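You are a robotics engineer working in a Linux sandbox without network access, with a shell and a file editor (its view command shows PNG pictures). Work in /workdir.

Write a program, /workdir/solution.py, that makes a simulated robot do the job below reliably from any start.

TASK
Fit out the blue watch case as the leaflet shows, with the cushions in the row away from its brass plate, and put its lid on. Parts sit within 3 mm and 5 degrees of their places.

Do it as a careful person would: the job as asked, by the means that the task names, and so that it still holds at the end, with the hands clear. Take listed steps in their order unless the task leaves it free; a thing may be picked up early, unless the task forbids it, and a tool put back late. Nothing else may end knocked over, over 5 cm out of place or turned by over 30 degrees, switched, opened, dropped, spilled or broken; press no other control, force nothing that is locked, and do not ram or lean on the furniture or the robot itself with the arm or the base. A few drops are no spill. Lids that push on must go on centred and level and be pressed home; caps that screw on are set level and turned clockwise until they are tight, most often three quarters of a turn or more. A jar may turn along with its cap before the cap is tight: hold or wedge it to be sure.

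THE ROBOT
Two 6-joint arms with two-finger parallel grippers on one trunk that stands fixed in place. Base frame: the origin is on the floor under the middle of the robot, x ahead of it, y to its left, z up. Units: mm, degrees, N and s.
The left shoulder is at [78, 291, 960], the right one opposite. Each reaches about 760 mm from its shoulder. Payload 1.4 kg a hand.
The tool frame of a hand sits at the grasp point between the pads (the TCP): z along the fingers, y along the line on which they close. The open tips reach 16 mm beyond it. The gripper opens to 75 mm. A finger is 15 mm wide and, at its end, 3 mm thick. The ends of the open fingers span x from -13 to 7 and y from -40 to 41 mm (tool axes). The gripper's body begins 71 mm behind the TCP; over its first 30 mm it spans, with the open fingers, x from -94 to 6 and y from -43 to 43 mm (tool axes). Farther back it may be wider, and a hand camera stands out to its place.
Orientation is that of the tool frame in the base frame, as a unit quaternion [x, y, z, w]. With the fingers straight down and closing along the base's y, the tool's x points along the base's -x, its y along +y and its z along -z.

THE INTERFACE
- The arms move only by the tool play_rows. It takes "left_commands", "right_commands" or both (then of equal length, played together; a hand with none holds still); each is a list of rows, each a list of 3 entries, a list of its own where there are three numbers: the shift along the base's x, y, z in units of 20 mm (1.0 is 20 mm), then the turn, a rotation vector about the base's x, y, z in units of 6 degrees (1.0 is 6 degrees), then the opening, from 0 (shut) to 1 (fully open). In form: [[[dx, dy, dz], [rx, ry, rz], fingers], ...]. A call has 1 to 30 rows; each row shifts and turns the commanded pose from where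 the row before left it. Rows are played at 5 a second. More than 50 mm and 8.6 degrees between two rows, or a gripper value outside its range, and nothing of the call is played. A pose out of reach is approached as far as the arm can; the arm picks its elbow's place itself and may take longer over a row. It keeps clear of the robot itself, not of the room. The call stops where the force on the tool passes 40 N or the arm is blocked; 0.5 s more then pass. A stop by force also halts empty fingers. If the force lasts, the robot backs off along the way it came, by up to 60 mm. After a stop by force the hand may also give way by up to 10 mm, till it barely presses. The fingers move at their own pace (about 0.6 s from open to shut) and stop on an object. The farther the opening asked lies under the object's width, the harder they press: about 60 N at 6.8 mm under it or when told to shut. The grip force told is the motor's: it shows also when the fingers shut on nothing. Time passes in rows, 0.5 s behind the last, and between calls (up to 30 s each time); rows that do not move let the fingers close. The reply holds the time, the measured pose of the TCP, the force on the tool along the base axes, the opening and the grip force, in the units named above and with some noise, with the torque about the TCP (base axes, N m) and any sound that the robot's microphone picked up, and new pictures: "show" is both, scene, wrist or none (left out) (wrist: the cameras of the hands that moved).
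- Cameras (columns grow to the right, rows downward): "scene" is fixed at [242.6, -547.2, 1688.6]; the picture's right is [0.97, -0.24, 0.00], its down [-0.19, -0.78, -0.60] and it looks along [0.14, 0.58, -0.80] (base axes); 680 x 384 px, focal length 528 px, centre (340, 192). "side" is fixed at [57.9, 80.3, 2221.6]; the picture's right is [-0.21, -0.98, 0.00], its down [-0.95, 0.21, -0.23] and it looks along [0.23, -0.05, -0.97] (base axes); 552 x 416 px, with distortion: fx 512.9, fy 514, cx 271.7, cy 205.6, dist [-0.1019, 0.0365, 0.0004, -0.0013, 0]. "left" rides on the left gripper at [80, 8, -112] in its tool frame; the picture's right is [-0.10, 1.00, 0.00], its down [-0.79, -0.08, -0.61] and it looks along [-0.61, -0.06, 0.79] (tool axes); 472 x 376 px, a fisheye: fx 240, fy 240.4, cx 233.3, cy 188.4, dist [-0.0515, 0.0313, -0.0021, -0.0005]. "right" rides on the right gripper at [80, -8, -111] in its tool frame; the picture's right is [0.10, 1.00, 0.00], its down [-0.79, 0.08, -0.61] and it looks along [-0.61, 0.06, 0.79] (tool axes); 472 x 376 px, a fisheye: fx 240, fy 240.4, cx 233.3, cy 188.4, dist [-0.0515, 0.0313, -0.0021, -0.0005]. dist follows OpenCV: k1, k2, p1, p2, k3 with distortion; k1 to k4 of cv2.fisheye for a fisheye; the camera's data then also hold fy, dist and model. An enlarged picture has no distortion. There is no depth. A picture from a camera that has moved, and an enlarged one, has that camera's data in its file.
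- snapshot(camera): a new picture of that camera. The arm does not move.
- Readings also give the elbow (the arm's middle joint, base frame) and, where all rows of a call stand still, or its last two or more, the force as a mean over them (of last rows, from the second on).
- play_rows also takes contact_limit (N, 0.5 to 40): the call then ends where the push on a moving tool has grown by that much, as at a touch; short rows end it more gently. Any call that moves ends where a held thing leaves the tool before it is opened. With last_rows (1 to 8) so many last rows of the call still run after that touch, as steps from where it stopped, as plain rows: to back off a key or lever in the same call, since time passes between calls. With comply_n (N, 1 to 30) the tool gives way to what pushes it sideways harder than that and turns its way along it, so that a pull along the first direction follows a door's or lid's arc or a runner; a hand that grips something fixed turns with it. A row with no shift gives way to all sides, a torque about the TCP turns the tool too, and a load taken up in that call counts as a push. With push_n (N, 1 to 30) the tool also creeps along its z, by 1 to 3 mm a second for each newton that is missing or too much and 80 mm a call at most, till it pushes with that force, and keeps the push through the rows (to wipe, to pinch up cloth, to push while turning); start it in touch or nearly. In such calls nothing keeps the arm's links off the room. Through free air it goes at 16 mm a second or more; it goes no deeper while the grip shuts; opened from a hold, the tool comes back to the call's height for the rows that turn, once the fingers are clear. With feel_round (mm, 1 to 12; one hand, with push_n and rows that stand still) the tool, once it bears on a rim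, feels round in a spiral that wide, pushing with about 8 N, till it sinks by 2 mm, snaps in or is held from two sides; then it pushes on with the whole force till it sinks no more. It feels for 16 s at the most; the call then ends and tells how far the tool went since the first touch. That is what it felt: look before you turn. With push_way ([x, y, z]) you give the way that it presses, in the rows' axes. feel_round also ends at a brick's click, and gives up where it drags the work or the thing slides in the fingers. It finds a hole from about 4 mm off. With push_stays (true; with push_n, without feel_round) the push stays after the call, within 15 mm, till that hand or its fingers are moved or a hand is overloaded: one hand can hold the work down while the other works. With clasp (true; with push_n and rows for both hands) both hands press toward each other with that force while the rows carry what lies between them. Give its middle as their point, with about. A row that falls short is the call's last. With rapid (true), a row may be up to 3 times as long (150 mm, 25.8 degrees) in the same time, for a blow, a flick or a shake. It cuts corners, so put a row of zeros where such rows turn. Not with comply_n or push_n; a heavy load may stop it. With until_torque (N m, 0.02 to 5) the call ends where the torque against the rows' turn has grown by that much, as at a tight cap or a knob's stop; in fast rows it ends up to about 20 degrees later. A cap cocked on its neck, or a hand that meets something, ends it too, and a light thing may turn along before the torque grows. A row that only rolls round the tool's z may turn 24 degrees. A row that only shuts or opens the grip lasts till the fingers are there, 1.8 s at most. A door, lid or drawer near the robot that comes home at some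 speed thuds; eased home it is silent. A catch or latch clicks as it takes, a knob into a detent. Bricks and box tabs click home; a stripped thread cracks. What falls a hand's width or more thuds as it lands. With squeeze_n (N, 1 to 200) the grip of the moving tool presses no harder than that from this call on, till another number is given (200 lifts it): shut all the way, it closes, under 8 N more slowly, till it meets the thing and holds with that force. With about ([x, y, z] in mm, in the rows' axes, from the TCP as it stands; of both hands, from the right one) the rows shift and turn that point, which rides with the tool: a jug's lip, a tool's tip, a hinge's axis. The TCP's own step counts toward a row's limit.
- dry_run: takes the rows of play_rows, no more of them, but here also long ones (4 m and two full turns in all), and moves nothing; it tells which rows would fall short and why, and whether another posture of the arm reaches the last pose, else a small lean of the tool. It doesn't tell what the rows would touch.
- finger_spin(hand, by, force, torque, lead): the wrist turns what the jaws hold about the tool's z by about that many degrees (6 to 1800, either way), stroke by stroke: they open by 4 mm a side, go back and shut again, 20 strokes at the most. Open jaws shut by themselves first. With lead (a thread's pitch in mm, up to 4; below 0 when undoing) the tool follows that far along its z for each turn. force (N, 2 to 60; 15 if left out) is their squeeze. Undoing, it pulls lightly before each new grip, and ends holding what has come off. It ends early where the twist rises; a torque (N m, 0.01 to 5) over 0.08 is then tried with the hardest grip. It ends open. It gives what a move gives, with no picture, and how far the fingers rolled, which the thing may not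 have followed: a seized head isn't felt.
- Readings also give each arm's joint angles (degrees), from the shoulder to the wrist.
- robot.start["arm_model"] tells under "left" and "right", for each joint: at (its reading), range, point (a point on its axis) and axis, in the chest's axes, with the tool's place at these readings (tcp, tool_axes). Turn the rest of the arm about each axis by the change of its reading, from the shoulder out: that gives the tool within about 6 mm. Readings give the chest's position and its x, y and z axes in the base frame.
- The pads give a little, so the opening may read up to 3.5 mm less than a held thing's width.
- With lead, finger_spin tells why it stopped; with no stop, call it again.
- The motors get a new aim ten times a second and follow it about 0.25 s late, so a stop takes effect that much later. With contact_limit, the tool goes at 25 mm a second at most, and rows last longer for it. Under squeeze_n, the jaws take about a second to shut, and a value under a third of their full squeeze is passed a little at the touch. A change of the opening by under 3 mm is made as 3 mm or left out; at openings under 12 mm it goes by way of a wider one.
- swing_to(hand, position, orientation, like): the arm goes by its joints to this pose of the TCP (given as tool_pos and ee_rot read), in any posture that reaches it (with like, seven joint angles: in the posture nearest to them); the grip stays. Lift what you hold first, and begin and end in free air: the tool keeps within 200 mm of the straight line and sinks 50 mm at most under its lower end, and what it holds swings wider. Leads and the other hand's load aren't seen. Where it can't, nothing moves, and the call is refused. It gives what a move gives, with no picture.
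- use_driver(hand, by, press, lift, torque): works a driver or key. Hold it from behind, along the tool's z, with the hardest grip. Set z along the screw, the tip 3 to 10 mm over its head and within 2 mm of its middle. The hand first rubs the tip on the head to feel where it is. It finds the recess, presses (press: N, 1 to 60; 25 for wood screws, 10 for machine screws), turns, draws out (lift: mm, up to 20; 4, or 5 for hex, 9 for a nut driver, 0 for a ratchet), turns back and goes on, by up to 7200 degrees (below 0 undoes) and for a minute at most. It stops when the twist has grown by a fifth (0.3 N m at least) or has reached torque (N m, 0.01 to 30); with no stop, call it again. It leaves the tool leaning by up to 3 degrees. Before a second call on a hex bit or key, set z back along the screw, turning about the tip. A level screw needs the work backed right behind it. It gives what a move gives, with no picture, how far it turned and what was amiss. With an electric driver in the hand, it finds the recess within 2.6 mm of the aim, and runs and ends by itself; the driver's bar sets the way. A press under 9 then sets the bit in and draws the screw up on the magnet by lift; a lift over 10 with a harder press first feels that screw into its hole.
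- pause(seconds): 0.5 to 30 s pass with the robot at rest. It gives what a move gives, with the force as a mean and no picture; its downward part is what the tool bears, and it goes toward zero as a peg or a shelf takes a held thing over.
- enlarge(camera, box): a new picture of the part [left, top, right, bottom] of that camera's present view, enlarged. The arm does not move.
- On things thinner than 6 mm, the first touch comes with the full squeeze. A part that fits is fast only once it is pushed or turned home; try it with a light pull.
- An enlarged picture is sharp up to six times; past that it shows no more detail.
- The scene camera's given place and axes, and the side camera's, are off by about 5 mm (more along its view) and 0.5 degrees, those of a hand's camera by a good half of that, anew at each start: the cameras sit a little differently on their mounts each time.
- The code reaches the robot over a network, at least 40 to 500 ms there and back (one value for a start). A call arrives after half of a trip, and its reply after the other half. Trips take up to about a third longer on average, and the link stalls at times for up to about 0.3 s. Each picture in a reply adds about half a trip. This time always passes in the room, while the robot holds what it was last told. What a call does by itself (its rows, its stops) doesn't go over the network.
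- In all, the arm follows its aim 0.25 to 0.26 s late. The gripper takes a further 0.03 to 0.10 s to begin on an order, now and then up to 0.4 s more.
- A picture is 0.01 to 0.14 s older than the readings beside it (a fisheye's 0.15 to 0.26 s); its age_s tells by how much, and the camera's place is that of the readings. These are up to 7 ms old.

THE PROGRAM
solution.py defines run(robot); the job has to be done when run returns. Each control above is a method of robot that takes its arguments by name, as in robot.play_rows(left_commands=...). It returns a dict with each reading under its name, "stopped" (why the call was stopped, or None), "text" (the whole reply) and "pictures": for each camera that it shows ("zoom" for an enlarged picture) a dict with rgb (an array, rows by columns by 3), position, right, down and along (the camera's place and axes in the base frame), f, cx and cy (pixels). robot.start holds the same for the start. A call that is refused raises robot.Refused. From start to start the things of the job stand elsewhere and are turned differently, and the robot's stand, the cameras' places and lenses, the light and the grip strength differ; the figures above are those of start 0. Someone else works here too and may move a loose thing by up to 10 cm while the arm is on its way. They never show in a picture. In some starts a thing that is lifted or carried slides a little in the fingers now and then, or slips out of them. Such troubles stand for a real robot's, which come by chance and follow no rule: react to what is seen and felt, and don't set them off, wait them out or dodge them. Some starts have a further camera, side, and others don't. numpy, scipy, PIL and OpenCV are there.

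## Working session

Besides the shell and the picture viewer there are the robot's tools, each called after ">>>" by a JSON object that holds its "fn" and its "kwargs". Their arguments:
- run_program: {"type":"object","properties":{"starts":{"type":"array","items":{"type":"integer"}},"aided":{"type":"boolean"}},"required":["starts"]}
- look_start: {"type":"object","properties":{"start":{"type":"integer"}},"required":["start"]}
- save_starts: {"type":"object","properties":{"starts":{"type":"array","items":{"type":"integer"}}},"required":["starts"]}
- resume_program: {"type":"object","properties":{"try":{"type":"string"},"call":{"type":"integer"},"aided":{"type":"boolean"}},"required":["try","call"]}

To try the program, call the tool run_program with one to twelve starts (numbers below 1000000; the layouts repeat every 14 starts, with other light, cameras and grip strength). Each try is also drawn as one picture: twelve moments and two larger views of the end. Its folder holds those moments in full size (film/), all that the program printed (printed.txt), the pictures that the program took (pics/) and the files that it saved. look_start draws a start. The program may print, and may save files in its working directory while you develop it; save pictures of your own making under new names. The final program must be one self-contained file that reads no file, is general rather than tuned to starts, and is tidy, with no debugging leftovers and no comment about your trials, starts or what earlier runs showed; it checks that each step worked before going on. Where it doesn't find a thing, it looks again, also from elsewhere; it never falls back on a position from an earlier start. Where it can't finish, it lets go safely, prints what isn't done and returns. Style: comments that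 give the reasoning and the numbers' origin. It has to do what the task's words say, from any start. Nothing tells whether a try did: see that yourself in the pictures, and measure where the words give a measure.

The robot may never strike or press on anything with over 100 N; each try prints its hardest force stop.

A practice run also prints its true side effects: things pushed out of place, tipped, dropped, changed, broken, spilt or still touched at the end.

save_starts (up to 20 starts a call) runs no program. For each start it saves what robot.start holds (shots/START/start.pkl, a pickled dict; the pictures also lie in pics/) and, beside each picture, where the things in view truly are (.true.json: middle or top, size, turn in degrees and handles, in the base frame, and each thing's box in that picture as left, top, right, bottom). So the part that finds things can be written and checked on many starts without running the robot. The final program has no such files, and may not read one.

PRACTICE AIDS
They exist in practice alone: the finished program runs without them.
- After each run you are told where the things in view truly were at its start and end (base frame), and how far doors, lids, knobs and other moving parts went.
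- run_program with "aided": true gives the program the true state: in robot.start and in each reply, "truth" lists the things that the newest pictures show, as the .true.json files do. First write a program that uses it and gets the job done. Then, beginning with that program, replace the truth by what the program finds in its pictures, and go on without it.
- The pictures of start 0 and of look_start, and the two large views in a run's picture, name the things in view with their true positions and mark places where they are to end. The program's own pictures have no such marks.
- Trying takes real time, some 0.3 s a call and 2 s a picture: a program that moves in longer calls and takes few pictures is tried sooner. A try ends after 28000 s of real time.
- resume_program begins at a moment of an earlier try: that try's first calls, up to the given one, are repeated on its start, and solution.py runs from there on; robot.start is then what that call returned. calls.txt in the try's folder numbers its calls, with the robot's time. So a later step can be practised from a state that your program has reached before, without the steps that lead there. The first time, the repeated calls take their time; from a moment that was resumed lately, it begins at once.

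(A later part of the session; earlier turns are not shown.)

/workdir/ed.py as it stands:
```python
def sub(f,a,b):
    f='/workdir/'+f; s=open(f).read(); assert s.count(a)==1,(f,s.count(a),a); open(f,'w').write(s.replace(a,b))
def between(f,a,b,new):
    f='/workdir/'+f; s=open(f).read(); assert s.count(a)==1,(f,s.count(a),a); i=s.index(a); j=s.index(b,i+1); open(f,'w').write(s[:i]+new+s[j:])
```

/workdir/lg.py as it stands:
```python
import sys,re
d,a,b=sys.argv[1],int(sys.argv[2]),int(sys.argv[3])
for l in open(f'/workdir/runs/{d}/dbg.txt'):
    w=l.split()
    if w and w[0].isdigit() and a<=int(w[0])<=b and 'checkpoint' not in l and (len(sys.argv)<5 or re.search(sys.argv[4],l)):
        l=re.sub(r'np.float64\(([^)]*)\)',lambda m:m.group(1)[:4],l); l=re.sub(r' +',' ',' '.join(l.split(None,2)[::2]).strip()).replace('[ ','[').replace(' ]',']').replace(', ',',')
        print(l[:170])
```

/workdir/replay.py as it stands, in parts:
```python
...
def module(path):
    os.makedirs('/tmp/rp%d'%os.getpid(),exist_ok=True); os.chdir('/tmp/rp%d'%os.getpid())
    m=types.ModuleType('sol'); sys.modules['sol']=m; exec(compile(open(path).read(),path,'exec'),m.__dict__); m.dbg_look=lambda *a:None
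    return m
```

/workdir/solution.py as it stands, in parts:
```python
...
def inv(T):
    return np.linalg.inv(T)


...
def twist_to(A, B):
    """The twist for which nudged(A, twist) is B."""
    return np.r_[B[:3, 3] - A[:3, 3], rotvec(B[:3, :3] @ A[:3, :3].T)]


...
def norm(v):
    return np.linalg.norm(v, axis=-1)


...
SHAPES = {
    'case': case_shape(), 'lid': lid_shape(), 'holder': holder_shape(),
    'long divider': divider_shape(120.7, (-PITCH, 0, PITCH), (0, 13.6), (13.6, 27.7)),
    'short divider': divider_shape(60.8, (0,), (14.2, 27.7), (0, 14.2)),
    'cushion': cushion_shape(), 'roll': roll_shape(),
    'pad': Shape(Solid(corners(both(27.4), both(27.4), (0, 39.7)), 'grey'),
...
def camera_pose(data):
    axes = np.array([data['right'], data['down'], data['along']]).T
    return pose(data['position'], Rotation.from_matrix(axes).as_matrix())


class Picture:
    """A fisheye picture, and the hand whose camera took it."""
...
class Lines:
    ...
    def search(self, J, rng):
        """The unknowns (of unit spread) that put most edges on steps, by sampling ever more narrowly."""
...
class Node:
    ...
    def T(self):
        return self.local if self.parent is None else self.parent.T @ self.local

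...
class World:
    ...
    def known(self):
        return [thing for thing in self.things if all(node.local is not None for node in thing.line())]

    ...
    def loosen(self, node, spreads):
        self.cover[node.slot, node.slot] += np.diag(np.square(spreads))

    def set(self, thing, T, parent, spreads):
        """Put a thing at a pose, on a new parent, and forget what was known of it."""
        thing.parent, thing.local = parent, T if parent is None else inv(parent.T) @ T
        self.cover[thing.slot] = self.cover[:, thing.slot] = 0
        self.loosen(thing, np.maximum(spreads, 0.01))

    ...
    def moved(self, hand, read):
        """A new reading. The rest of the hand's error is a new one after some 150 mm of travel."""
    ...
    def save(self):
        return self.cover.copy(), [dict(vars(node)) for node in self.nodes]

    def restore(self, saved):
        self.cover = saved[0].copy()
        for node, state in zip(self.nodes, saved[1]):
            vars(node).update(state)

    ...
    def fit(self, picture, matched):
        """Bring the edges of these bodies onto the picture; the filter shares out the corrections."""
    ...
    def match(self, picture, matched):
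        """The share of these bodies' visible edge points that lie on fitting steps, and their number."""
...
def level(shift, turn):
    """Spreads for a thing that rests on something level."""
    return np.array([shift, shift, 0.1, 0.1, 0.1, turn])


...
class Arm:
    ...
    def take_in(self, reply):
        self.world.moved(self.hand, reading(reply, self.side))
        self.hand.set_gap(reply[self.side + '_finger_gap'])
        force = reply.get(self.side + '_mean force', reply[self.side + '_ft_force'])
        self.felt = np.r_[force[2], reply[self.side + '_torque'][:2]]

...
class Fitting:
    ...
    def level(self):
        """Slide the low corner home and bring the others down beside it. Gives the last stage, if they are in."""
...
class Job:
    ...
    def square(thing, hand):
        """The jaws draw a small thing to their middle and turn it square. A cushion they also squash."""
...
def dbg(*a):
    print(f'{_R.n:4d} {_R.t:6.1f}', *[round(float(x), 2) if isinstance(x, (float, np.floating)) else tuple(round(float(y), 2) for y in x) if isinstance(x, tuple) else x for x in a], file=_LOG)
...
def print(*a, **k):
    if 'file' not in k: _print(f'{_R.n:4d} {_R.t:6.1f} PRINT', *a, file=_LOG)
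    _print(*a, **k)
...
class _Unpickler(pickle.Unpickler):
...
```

```bash
cd /workdir; cat > inhand.py <<'EOF'
"""Offline: re-estimates a recorded move from its checkpoint up to the first held views."""
import sys,re,pickle,glob,json,cv2,numpy as np
from replay import module
def moves(d,kind):
    out=[];ck=None
    for l in open(d+'/dbg.txt'):
        w=l.split()
        if 'checkpoint' in l: ck=int(w[0])
        if 'MOVE' in l: m=re.search(r'MOVE (.*) (left|right) lean (\d+)',l); cur=dict(ck=ck,n=int(w[0]),kind=m.group(1),side=m.group(2),lean=int(m.group(3)),at=np.array(l.split('from [')[1].split(']')[0].split(),float),held=[]); out.append(cur)
        if 'in hand' in l: cur['grip']=int(w[0])
        if ' held [' in l: cur['held'].append(int(w[0]))
    return [m for m in out if m['kind']==kind and m['held'] and m['ck']==m['n']]
def pic(d,n,side):
    f=f'{d}/pics/{n:03d}_{side}.png'; j=json.load(open(f[:-4]+'.json')); j['rgb']=cv2.imread(f)[...,::-1].copy(); return j
def load(M,d,ck):
    M._R=type('R',(),dict(n=0,t=0))()
    job=M._Unpickler(open(f'{d}/ck{ck:04d}.pkl','rb')).load()
    for n in job.world.nodes+[f for h in job.world.hands for f in h.fingers+[h.palm]]: n.shape=M.SHAPES.get(n.kind)
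    return job
def run(M,d,C,m,upto=2):
    job=load(M,d,m['ck']); W=job.world; arm=job.arms[m['side']]; hand=arm.hand
    th=min((t for t in W.known() if t.kind==m['kind']),key=lambda t:np.linalg.norm(t.T[:3,3]-m['at'])); P=[]
    for n in range(m['ck']+1,m['held'][:upto][-1]+1):
        _,name,kw,r=C[n]
        if name!='snapshot':
            for a in job.arms.values(): a.take_in(r)
            continue
        D=pic(d,n,m['side']); W.moved(hand,M.camera_pose(D)@M.inv(hand.mount)); p=M.Picture(D,hand)
        if n==m['grip']:
            if th.kind in M.SMALL: job.square(th,hand)
            W.loosen(th,M.level(1,2))
        for t in W.known():
            if t.parent is None: W.loosen(t,M.level(.3,.15))
        if n<=m['grip']: W.fit(p,W.known()+hand.fingers)
        else: W.fit(p,[t for t in W.known() if t is not th]+hand.fingers)
        if n==m['grip']: W.set(th,th.T,hand,[.01]*6)
        if n>=m['grip']:
            s=W.save(); l0=th.local; m0=W.match(p,[th])
            if n==m['grip']: W.set(th,th.T,hand,[.01]*6)
            W.loosen(th,[3,.3,3,.3,3,.3]); W.fit(p,[th]); P.append((M.twist_to(l0,th.local)[[0,2,4]],m0,W.match(p,[th]))); W.restore(s)
    return P
if __name__=='__main__':
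    kind=sys.argv[1]; M=module('/workdir/solution.py'); exec(sys.argv[2],M.__dict__); A=[]
    for d in sys.argv[3:]:
        d='/workdir/runs/'+d; C={c[0]:c for c in pickle.load(open(d+'/calls.pkl','rb'))}
        for m in moves(d,kind):
            P=run(M,d,C,m); A+=[p[0] for p in P]
            if kind!='cushion': print(m['n'],'L%d'%m['lean'],' '.join(f'{p[0]} {p[1][0]*p[1][1]:.0f}>{p[2][0]*p[2][1]:.0f}' for p in P))
    print('median',np.median(A,0),'mad',np.median(abs(A-np.median(A,0)),0))
EOF
(python3 inhand.py roll "pass" 019_start3 019_start11 > /tmp/a.txt & python3 inhand.py roll "SHAPES['roll']=roll_shape(9.0)" 019_start3 019_start11 > /tmp/b.txt; wait); cat /tmp/a.txt /tmp/b.txt
```

```text
Traceback (most recent call last):
  File "/workdir/inhand.py", line 47, in <module>
    P=run(M,d,C,m); A+=[p[0] for p in P]
  File "/workdir/inhand.py", line 28, in run
    D=pic(d,n,m['side']); W.moved(hand,M.camera_pose(D)@M.inv(hand.mount)); p=M.Picture(D,hand)
  File "/workdir/inhand.py", line 14, in pic
    f=f'{d}/pics/{n:03d}_{side}.png'; j=json.load(open(f[:-4]+'.json')); j['rgb']=cv2.imread(f)[...,::-1].copy(); return j
                                                  ~~~~^^^^^^^^^^^^^^^^
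FileNotFoundError: [Errno 2] No such file or directory: '/workdir/runs/019_start3/pics/780_left.json'
Traceback (most recent call last):
  File "/workdir/inhand.py", line 47, in <module>
    P=run(M,d,C,m); A+=[p[0] for p in P]
  File "/workdir/inhand.py", line 28, in run
    D=pic(d,n,m['side']); W.moved(hand,M.camera_pose(D)@M.inv(hand.mount)); p=M.Picture(D,hand)
  File "/workdir/inhand.py", line 14, in pic
    f=f'{d}/pics/{n:03d}_{side}.png'; j=json.load(open(f[:-4]+'.json')); j['rgb']=cv2.imread(f)[...,::-1].copy(); return j
                                                  ~~~~^^^^^^^^^^^^^^^^
FileNotFoundError: [Errno 2] No such file or directory: '/workdir/runs/019_start3/pics/780_left.json'
```

```bash
cd /workdir; ls runs/019_start3/pics | grep png | sort -n | sed -n '95,112p' | tr '\n' ' '; ls runs/019_start3/o07*; sed -n '775,783p' runs/019_start3/calls.txt | cut -c1-100
```

```text
751_left.png 754_left.png 764_left.png 775_left.png 779_right.png 785_right.png 789_right.png 795_right.png 800_left.png 805_left.png 809_left.png 812_left.png 822_left.png 833_left.png 836_left.png 841_left.png 845_left.png 848_left.png runs/019_start3/o0705.jpg
runs/019_start3/o0716.jpg
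runs/019_start3/o0720.jpg
runs/019_start3/o0725.jpg
runs/019_start3/o0729.jpg
runs/019_start3/o0735.jpg
runs/019_start3/o0740.jpg
runs/019_start3/o0745.jpg
runs/019_start3/o0749.jpg
runs/019_start3/o0752.jpg
runs/019_start3/o0762.jpg
runs/019_start3/o0772.jpg
runs/019_start3/o0775.jpg
runs/019_start3/o0780.jpg
runs/019_start3/o0784.jpg
runs/019_start3/o0787.jpg
runs/019_start3/o0799.jpg
775 1293.5 s snapshot
776 1295.2 s play_rows
777 1297.2 s play_rows
778 1299.0 s play_rows
779 1300.1 s pause
780 1300.1 s snapshot
781 1302.1 s play_rows
782 1305.7 s play_rows
783 1306.7 s pause
```

```bash
cd /workdir; python3 - <<'EOF'
from ed import *
sub('inhand.py',"""    f=f'{d}/pics/{n:03d}_{side}.png'; j=""","""    if d not in _P:
        C=pickle.load(open(d+'/calls.pkl','rb'))
        _P[d]=dict(zip([c[0] for c in C if c[1]=='snapshot'],[f for f in sorted(glob.glob(d+'/pics/*.png'),key=lambda f:int(f.split('/')[-1].split('_')[0])) if '/000' not in f]))
    f=_P[d][n]; assert side in f; j=""")
sub('inhand.py',"def pic(","_P={}\ndef pic(")
EOF
(python3 inhand.py roll "pass" 019_start3 019_start11 > /tmp/a.txt & python3 inhand.py roll "SHAPES['roll']=roll_shape(9.0)" 019_start3 019_start11 > /tmp/b.txt; wait); cat /tmp/a.txt /tmp/b.txt
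```

```text
772 L35 [ 1.4 -2.7  2.4] 47>46 [ 1.4 -2.5  2.2] 41>45 [ 2.4 -3.7  3.1] 36>43
1007 L20 [ 1.1 -1.6  3. ] 45>49 [ 1.4 -2.   3.5] 43>44
1026 L10 [-0.  -0.2 -0.3] 44>44 [-0.5  0.9 -0. ] 41>40 [-0.7  1.2 -0.2] 36>35
1066 L28 [ 0.7 -1.9  2.8] 49>53 [ 0.6 -1.7  2.4] 37>47
1085 L10 [ 0.3 -0.5  0.1] 50>49 [ 0.2  2.8 -0.3] 32>45 [ 0.1  2.8 -0.3] 28>40
1127 L35 [ 1.3 -2.6  3.1] 49>56 [ 2.4 -3.5  3. ] 40>46 [ 2.1 -2.8  2.4] 28>31
502 L35 [ 1.9 -2.8  2.3] 49>50 [ 2.  -3.   2.2] 46>50 [ 2.6 -3.5  2.3] 44>52
543 L35 [ 1.9 -2.9  2.4] 53>57 [5.2 1.8 4. ] 38>56 [5.1 1.7 3.3] 33>48
584 L35 [ 1.5 -2.4  2.1] 44>52 [ 2.2 -3.3  1.8] 41>48 [ 2.6 -3.5  2. ] 29>33
744 L35 [ 1.1 -2.1  2.2] 49>54 [ 2.5 -0.1 -0.1] 29>28 [7.8 1.2 6.4] 18>34
841 L28 [ 1.1 -2.1  3.3] 53>54 [ 1.4 -1.6  1.6] 30>31 [ 1.3 -1.5  1.7] 31>29
median [ 1.4 -2.   2.3] mad [0.8 1.1 0.8]
772 L35 [-0.  -0.7  1.2] 46>48 [ 2.2 -3.9  3.1] 44>40 [ 2.3 -3.9  3.2] 39>48
1007 L20 [ 0.2 -0.5  1.5] 44>44 [ 0.2 -0.1  1.9] 39>44
1026 L10 [-0.1 -0.1 -0.3] 46>45 [-0.5  0.8  0. ] 40>41 [-0.6  1.  -0.1] 35>36
1066 L28 [-0.  -0.1  0. ] 48>48 [-0.6 -0.1  0.5] 38>40
1085 L10 [ 0.3 -0.1  0.2] 48>46 [-0.   3.  -0.4] 27>46 [-0.1  3.1 -0.5] 20>38
1127 L35 [-0.4 -0.2  1.4] 47>48 [ 1.4 -2.4  2.2] 41>44 [ 1.5 -2.3  1.7] 28>33
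502 L35 [ 0.9 -1.5  1.2] 48>51 [ 0.9 -1.4  1.1] 46>51 [ 1.6 -2.2  1.3] 40>49
543 L35 [ 0.4 -0.7  0.8] 51>50 [3.6 4.2 1.8] 36>51 [3.6 4.3 1.5] 33>48
584 L35 [ 0.3 -1.1  1.2] 47>50 [ 0.8 -1.5  1.1] 41>44 [ 1.5 -2.   0.9] 27>32
744 L35 [ 0.3 -1.1  1.2] 47>51 [ 1.5  1.2 -0.5] 25>23 [6.9 3.  5. ] 17>33
841 L28 [-0.8  0.8  0.2] 51>50 [ 0.8 -0.8  0.3] 27>30 [ 0.7 -0.8  0.7] 28>28
median [ 0.4 -0.5  1.1] mad [0.6 1.  0.7]
```

```bash
cd /workdir; python3 - <<'EOF'
from ed import *
sub('inhand.py',"W.loosen(th,[3,.3,3,.3,3,.3]); W.fit","LOOSE(M,W,th,hand); W.fit")
sub('inhand.py',"def run(","""def LOOSE(M,W,th,hand):
    if getattr(M,'GRAV',0):
        g=np.r_[hand.T[2,:3],0,0,0]*6; W.cover[th.slot,th.slot]+=np.outer(g,g); W.loosen(th,[.3,.1,.3,.1,M.GRAV,.1])
    else: W.loosen(th,[3,.3,3,.3,3,.3])
def run(""")
sub('inhand.py',"if kind!='cushion': print","print")
EOF
(python3 inhand.py "short divider" "GRAV=0.5" 019_start3 019_start11 019_start6 > /tmp/a.txt & python3 inhand.py "short divider" "GRAV=5" 019_start3 019_start11 019_start6 > /tmp/b.txt; wait); cat /tmp/a.txt /tmp/b.txt; python3 lg.py 019_start3 336 400 | cut -c1-120
```

```text
336 L20 [-0.   0.1 -0. ] 56>59 [-0.   0.1 -0.4] 44>47 [ 0.2  0.6 -0.1] 43>44
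480 L28 [-0.1  0.  -0.2] 70>68 [ 0.2  0.4 -0.1] 61>61 [ 0.   0.2 -0.2] 68>68
525 L28 [-0.1 -0.1 -0.2] 69>68 [ 0.2  0.1 -0. ] 62>62 [ 0.  -0.1 -0.2] 65>62
107 L48 [-0.3 -0.1 -0.3] 46>39 [-0.5 -0.5  0.4] 37>37 [-0.2 -0.1 -0.3] 35>38
173 L35 [-0.  -0.  -0.1] 21>19 [0.2 0.3 0. ] 14>14 [0.5 0.5 0. ] 12>13
239 L28 [-0.  -0.1  0. ] 1>1 [-0.1 -0.2  0. ] 2>2 [0.1 0.1 0. ] 1>1
906 L28 [-0.   0.2 -0.1] 60>62 [ 0.1  0.3 -0.1] 58>60 [-0.1  0.1 -0.2] 61>61
951 L28 [-0.   0.2 -0. ] 73>72 [ 0.   0.1 -0.1] 73>71 [ 0.1  0.2 -0. ] 67>71
997 L35 [-0.1  0.2 -0.1] 74>72 [ 0.   0.  -0.2] 65>64 [-0.  -0.  -0.2] 60>57
median [-0.   0.1 -0.1] mad [0.1 0.1 0.1]
336 L20 [-0.   0.1 -0. ] 56>58 [ 0.6  1.6 -2.7] 44>43 [ 0.1  0.5 -3.2] 43>41
480 L28 [-0.   0.2 -0.2] 70>68 [ 0.1  0.1 -0.3] 61>64 [-0.4 -0.4 -0.8] 68>66
525 L28 [-0.2 -0.1 -0.2] 69>67 [-0.8 -1.7 -1.3] 62>58 [-1.  -1.7 -1.5] 65>60
107 L48 [-0.9 -0.6 -1.1] 46>41 [0.2 0.  1.2] 37>35 [0.1 0.  0.9] 35>33
173 L35 [-0.  -0.  -0.2] 21>23 [0.5 0.7 1.3] 14>14 [0.3 0.3 2.2] 12>10
239 L28 [ 0.2  0.3 -0.3] 1>1 [0.  0.  0.3] 2>0 [ 0.1  0.1 -0. ] 1>1
906 L28 [-0.1  0.  -0.1] 60>61 [ 0.1  0.3 -0.1] 58>59 [ 0.1  0.4 -0. ] 61>61
951 L28 [-0.   0.2 -0. ] 73>73 [ 0.   0.1 -0.1] 73>71 [ 0.1  0.3 -0.1] 67>70
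997 L35 [-0.1  0.2 -0.1] 74>73 [-0.  -0.  -0.3] 65>66 [-0.1 -0.1 -0.3] 60>57
median [ 0.   0.1 -0.1] mad [0.1 0.2 0.1]
336 refit long divider 0 0.51 (0.37,64.11) [-0.2 -0.1 -0.2 0.3 -0.1 -0.1]
336 seated long divider [-0. -0.7 -1. 0.7 0.4 -0.1] 0.51 127.7
336 === MOVE short divider left lean 20 seat 1 cost 0.36 from [375. 138.2 748.8] to [-60. 0. 6.] wall 987
341 grip error [0.5 -0.7 0.7 -0.2 -0.1 -0.2]
344 gap 3.2 4 in hand [1. -0.2 -1.1 -0.1 0.2 -0.4]
348 held [-0. 0.2 -0.1 -0. -0.2 0.1] (0.84,57.96) gap 3.2
352 held [0.1 0. 0.1 -0.1 -0. 0.] (0.8,57.14) gap 3.2
353 step (44.88,0.3,1.0) h 46.2 64.0 R 0.6 [0.49,0.01,0.0] low [-0.9 -0.1] high [-1.8 -0.1]
354 step (41.75,0.3,1.0) h 41.7 61.0 R 0.7 [0.2,0.01,-0.06] low [-0.5 1.2] high [-1.4 0.9]
355 step (38.62,0.3,1.0) h 41.8 60.6 R 0.6 [0.47,0.01,-0.01] low [-0.9 0.8] high [-1. 0.7]
356 step (35.5,0.3,1.0) h 37.1 55.9 R 0.3 [0.15,0.02,-0.01] low [-0.9 0.5] high [-1.1 0.4]
357 step (32.38,0.3,1.0) h 35.0 53.8 R 0.8 [0.59,0.02,0.01] low [-0.3 1.4] high [-0.4 1.3]
358 step (29.25,0.3,1.0) h 31.5 50.0 R 1.0 [0.58,0.04,-0.03] low [-0.6 1.6] high [-0.5 1.6]
359 step (26.12,0.3,1.0) h 28.5 47.2 R 2.9 [2.42,0.03,0.05] low [-0.3 2.8] high [-0.2 2.7]
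360 sway (26.12,0.3,1.0) h 28.6 47.2 R 3.1 [2.63,-0.01,0.06] low [0.2 2.8] high [0.4 2.7]
360 dip False 28.62 [0. 0.] 0.3
361 step (23.0,2.5,1.0) h 27.3 47.6 R 5.5 [4.36,0.05,0.14] low [0.5 5.] high [0.7 4.7]
363 held [-0.1 0. 0. -0.1 -0.1 0.] (0.79,59.06) gap 3.2
363 refit cushion 5 0.42 (0.57,16.32) [0.7 0.7 -0. -0.1 -0.1 2.3]
365 step (22.0,2.5,0.89) h 28.4 46.8 R 6.2 [5.29,0.05,0.1] low [-0.1 5.] high [-0.2 4.6]
366 sway (22.0,2.5,0.89) h 28.6 46.3 R 7.0 [5.72,0.04,0.16] low [-0.8 5.] high [0.1 4.8]
366 level False 46.32 [-1.4 0.] 2.5
370 held [0. 0. 0.1 -0. -0.1 0.] (0.7,59.74) gap 3.2
371 step (44.88,-1.0,1.0) h 46.1 61.4 R 0.1 [-0.24,-0.02,0.04] low [0.7 -4.9] high [0.4 -4.6]
372 step (41.75,-1.0,1.0) h 42.8 60.6 R 0.5 [0.22,-0.03,0.0] low [1. -1.6] high [0.6 -1.6]
373 step (38.62,-1.0,1.0) h 42.6 60.6 R 0.3 [-0.01,-0.04,0.0] low [0.8 -0.4] high [0.3 -0.5]
374 step (35.5,-1.0,1.0) h 38.6 57.4 R 0.3 [0.04,-0.03,-0.02] low [-0. 1.6] high [-0.5 1.5]
375 step (32.38,-1.0,1.0) h 33.3 51.5 R 0.8 [0.25,-0.02,-0.06] low [-0.8 0.3] high [-0.6 0.3]
376 step (29.25,-1.0,1.0) h 31.1 49.4 R 0.6 [0.2,-0.05,0.02] low [-0.7 0.1] high [-0.3 0.1]
377 step (26.12,-1.0,1.0) h 27.5 45.5 R 0.6 [0.52,0.0,-0.01] low [-0.3 0.3] high [-0.1 0.3]
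378 step (23.0,-1.0,1.0) h 23.1 40.8 R 1.0 [0.39,-0.05,-0.05] low [-0.5 -0.8] high [-0.3 -0.7]
378 dip True 23.06 [0. 1.3] -1.0
379 step (23.0,0.75,1.0) h 21.6 39.0 R 0.8 [0.55,-0.03,-0.01] low [-0.4 0.1] high [-0.3 0.1]
380 step (23.0,2.5,1.0) h 18.5 36.7 R 0.1 [-0.16,-0.03,-0.01] low [0.1 1.9] high [0.1 1.9]
382 held [0. 0. -0. -0. -0.1 0.] (0.69,57.09) gap 3.2
382 refit cushion 6 0.4 (0.45,18.39) [0.6 -0.2 -0. -0. -0.1 3.3]
384 step (22.0,2.5,0.89) h 23.7 40.6 R 0.6 [0.38,0.02,-0.02] low [-0.1 0.5] high [0.1 0.3]
385 step (21.0,2.5,0.78) h 22.6 37.5 R 0.7 [0.09,-0.01,-0.07] low [0.1 0.8] high [0.2 0.7]
386 step (20.0,2.5,0.68) h 21.9 34.7 R 1.2 [0.75,-0.01,-0.06] low [-0.1 0.9] high [-0. 0.8]
387 step (19.0,2.5,0.57) h 23.5 33.9 R 2.2 [1.7,-0.02,-0.06] low [0.3 0.8] high [0.4 0.8]
388 step (18.0,2.5,0.46) h 17.8 26.6 R 2.6 [2.0,-0.05,-0.06] low [0.6 0.8] high [0.6 0.7]
389 sway (18.0,2.5,0.46) h 18.2 26.5 R 1.5 [1.03,0.01,-0.06] low [0.2 0.8] high [0.5 0.8]
390 step (17.0,2.5,0.35) h 18.5 24.8 R 1.9 [1.48,-0.01,0.05] low [0.5 0.5] high [0.7 0.6]
390 level True 24.8 [0.4 1.3] 2.5
391 step (14.71,2.26,0.3) h 18.1 24.4 R 3.9 [3.03,-0.04,0.1] low [0.3 0.3] high [0.2 0.2]
392 step (12.43,2.02,0.25) h 17.3 21.6 R 3.4 [2.6,0.0,0.1] low [0.2 -0.1] high [-0.1 -0.1]
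393 step (10.14,1.79,0.2) h 15.3 18.6 R 4.8 [3.74,0.01,0.13] low [0.2 -0.4] high [0.1 -0.4]
394 sway (10.14,1.79,0.2) h 14.8 18.1 R 4.7 [3.13,0.02,0.2] low [0.5 -0.3] high [0.5 -0.3]
394 sink 0.0 4.74 [0.2 -2.1 10.4 1.6 -0.1 0.7]
398 held [0. -0. 0.2 -0. 0. -0.] (0.77,59.76) gap 3.2
399 step (44.88,1.6,1.0) h 45.0 61.9 R 0.6 [0.17,0.04,0.03] low [0.1 -1.] high [1. -0.9]
400 step (41.75,1.6,1.0) h 42.5 60.5 R 0.2 [0.13,0.01,0.0] low [0.3 -0.2] high [0.5 -0.2]
```

```bash
cd /workdir; python3 lg.py 019_start11 128 137 | cut -c1-120;python3 lg.py 019_start11 193 202 | cut -c1-120; python3 lg.py 019_start6 1012 1066 | cut -c1-120
```

```text
128 step (32.38,0.3,1.0) h 35.5 53.5 R 1.9 [1.3,0.04,0.07] low [-0.8 0.9] high [-1. 0.9]
129 step (29.25,0.3,1.0) h 34.6 54.1 R 1.6 [0.99,0.04,0.07] low [-1.6 2.7] high [-1.8 2.5]
130 step (26.12,0.3,1.0) h 28.4 48.8 R 1.0 [0.72,-0.04,0.01] low [-1. 3.7] high [-1.1 3.3]
131 step (23.0,0.3,1.0) h 24.7 44.2 R 0.7 [0.53,0.0,-0.02] low [-1.2 3.6] high [-1.4 3.3]
131 dip True 24.65 [0. 0.] 0.3
132 step (23.0,2.5,1.0) h 24.2 44.9 R 1.7 [1.55,0.01,0.01] low [-0.9 5.] high [-0.7 4.6]
134 held [-0.1 0. -0. 0. -0.1 -0.] (0.86,23.7) gap 3.0
134 refit cushion 2 0.29 (0.38,17.65) [1.2 0.4 0. -0. -0. -0.4]
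136 step (22.0,2.5,0.89) h 26.6 43.5 R 1.7 [1.4,-0.04,-0.01] low [0.4 2.] high [0.4 1.9]
137 step (21.0,2.5,0.78) h 26.9 42.1 R 2.7 [2.6,0.0,0.01] low [0.4 1.9] high [0.5 1.8]
193 step (35.5,0.3,1.0) h 37.7 56.6 R 1.2 [0.9,0.03,-0.03] low [-0.8 1.2] high [-0.9 1.1]
194 step (32.38,0.3,1.0) h 35.0 53.8 R 1.1 [0.79,-0.01,0.04] low [-0. 1.9] high [-0.1 1.8]
195 step (29.25,0.3,1.0) h 30.9 50.2 R 1.2 [1.17,0.0,0.01] low [-0.5 3.3] high [-0.6 3.1]
196 step (26.12,0.3,1.0) h 29.5 49.1 R 1.4 [0.98,0.03,-0.05] low [-0.6 3.3] high [-0.5 3.1]
197 step (23.0,0.3,1.0) h 25.5 45.6 R 1.0 [0.95,0.0,-0.01] low [-1.4 4.] high [-1.2 3.6]
197 dip True 25.49 [0. 0.] 0.3
198 step (23.0,2.5,1.0) h 24.2 44.8 R 1.0 [0.8,-0.01,-0.02] low [-0.6 5.9] high [-0.1 5.4]
200 held [0.1 -0. 0. -0. 0.1 0.] (0.68,8.82) gap 3.0
200 refit cushion 3 0.45 (0.55,20.35) [0.2 -2.5 -0. -0.1 0. 1.2]
202 step (22.0,2.5,0.89) h 25.2 43.3 R 1.8 [1.31,-0.03,-0.06] low [-0.3 2.9] high [0.2 2.7]
1013 held [-0.1 -0. 0. -0. -0. -0.] (0.97,59.32) gap 3.0
1014 step (44.88,0.3,1.0) h 46.5 64.6 R 0.1 [0.01,0.01,-0.01] low [0.2 0.8] high [-0.1 0.7]
1015 step (41.75,0.3,1.0) h 43.2 61.5 R 0.1 [-0.11,0.0,-0.03] low [-0.1 -0.1] high [-0.2 -0.2]
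1016 step (38.62,0.3,1.0) h 42.8 61.7 R 0.4 [0.09,0.04,0.01] low [0.9 1.2] high [0.7 1.1]
1017 step (35.5,0.3,1.0) h 40.0 59.0 R 0.4 [0.32,0.01,0.0] low [1.7 1.1] high [1.7 1.]
1018 step (32.38,0.3,1.0) h 34.9 52.9 R 2.0 [1.3,-0.05,0.07] low [1.3 0.1] high [1.5 0.1]
1019 step (29.25,0.3,1.0) h 34.7 53.0 R 4.3 [2.67,0.01,0.2] low [1.1 0.5] high [1.3 0.5]
1020 sway (29.25,0.3,1.0) h 34.6 53.5 R 3.0 [1.85,-0.02,0.14] low [1.9 1.4] high [2.8 1.3]
1020 dip False 34.55 [0. 0.] 0.3
1024 held [-0. 0. 0. -0. 0. -0.] (0.95,69.31) gap 3.0
1025 step (44.88,0.3,1.0) h 45.4 63.3 R 0.2 [-0.03,-0.01,-0.03] low [1.3 -0.5] high [1.2 -0.5]
1026 step (41.75,0.3,1.0) h 45.2 63.4 R 0.6 [0.44,0.0,0.02] low [1.8 0.] high [1.8 -0.]
1027 step (38.62,0.3,1.0) h 41.3 60.0 R 0.4 [0.17,-0.03,0.0] low [1.5 0.3] high [1.3 0.2]
1028 step (35.5,0.3,1.0) h 40.2 59.3 R 1.0 [0.7,-0.01,-0.03] low [2.1 1.3] high [1.8 1.1]
1029 step (32.38,0.3,1.0) h 34.9 53.5 R 1.9 [1.3,0.01,0.07] low [0.3 0.7] high [0.1 0.6]
1030 step (29.25,0.3,1.0) h 34.6 53.2 R 3.7 [2.45,-0.02,0.16] low [1.1 0.5] high [0.9 0.3]
1031 sway (29.25,0.3,1.0) h 34.6 53.7 R 2.2 [1.46,-0.03,0.09] low [2.3 1.2] high [2.8 1.1]
1032 step (26.12,0.3,1.0) h 34.5 53.0 R 5.4 [3.62,-0.04,0.22] low [2.3 1.7] high [2.9 1.7]
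1033 sway (26.12,0.3,1.0) h 24.8 43.7 R 0.5 [0.22,-0.01,-0.03] low [1.3 2.5] high [1.3 2.4]
1034 step (23.0,0.3,1.0) h 24.6 43.5 R 1.4 [1.28,0.0,-0.02] low [1.4 2.4] high [1.4 2.3]
1034 dip True 24.61 [1.3 0.] 0.3
1035 step (23.0,2.5,1.0) h 24.5 43.9 R 3.3 [2.95,-0.02,0.04] low [2.2 4.2] high [2.2 4.]
1037 held [-0. 0. -0. -0. 0.1 -0.] (0.93,66.86) gap 3.0
1039 step (22.0,2.5,0.89) h 24.7 43.6 R 1.7 [1.42,0.0,-0.03] low [0. 4.6] high [-1.2 4.2]
1040 step (21.0,2.5,0.78) h 25.4 41.9 R 2.9 [2.57,0.04,-0.01] low [-0.1 3.2] high [-0.6 2.9]
1041 sway (21.0,2.5,0.78) h 25.8 41.5 R 4.2 [3.74,0.01,0.06] low [-0.4 3.] high [0.8 2.9]
1041 level False 41.5 [4.2 0.] 2.5
1045 held [-0. -0. 0. 0. 0.1 -0.] (0.83,70.51) gap 3.0
1045 refit case 102 0.24 (0.9,451.7) [-8.8 -1.3 0.2 0.1 -0.5 -2.]
1046 step (44.88,-1.0,1.0) h 46.0 63.8 R 0.2 [-0.14,-0.04,0.0] low [1.6 0.3] high [1. 0.3]
1047 step (41.75,-1.0,1.0) h 44.3 62.3 R 0.7 [0.56,-0.02,0.01] low [1.1 0.1] high [0.7 0.1]
1048 step (38.62,-1.0,1.0) h 42.7 61.2 R 0.9 [0.43,-0.05,-0.02] low [1.1 0.4] high [1. 0.3]
1049 step (35.5,-1.0,1.0) h 38.7 57.2 R 0.8 [0.48,-0.04,0.01] low [0.8 1.] high [0.9 0.9]
1050 step (32.38,-1.0,1.0) h 35.3 54.0 R 0.6 [0.3,-0.03,0.02] low [0.8 0.5] high [1.2 0.4]
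1051 step (29.25,-1.0,1.0) h 31.4 50.2 R 1.2 [0.96,-0.03,0.02] low [1.1 1.7] high [1.5 1.6]
1052 step (26.12,-1.0,1.0) h 27.7 46.5 R 0.8 [0.61,-0.01,-0.02] low [1.6 2.4] high [2. 2.3]
1053 step (23.0,-1.0,1.0) h 24.4 43.7 R 0.9 [0.56,-0.04,0.02] low [2. 2.6] high [1.8 2.4]
1053 dip True 24.44 [1.3 1.3] -1.0
1054 step (23.0,0.75,1.0) h 24.2 43.7 R 1.1 [0.97,-0.01,-0.01] low [2.1 4.2] high [2. 3.9]
1055 step (23.0,2.5,1.0) h 23.7 43.7 R 2.0 [1.75,-0.01,0.03] low [2.3 5.5] high [1.8 5.2]
1057 held [-0. -0. -0.1 -0. 0. -0.] (0.95,70.17) gap 3.0
1059 step (22.0,2.5,0.89) h 25.2 43.2 R 2.1 [1.52,-0.07,-0.01] low [0.4 3.1] high [-0. 2.8]
1060 step (21.0,2.5,0.78) h 25.7 41.7 R 3.4 [2.94,-0.02,0.06] low [0.5 2.7] high [0.1 2.5]
1061 sway (21.0,2.5,0.78) h 25.9 41.6 R 4.5 [3.99,-0.02,0.06] low [0.6 2.6] high [1.4 2.4]
1061 level False 41.55 [3.2 1.3] 2.5
1066 held [0. -0. 0. 0. 0. -0.] (0.78,59.4) gap 3.0
1066 refit case 103 0.23 (0.91,465.24) [-11.2 -1.2 0.2 0.1 -0.6 -2.4]
1066 PRINT Setback: the case has been moved.
```

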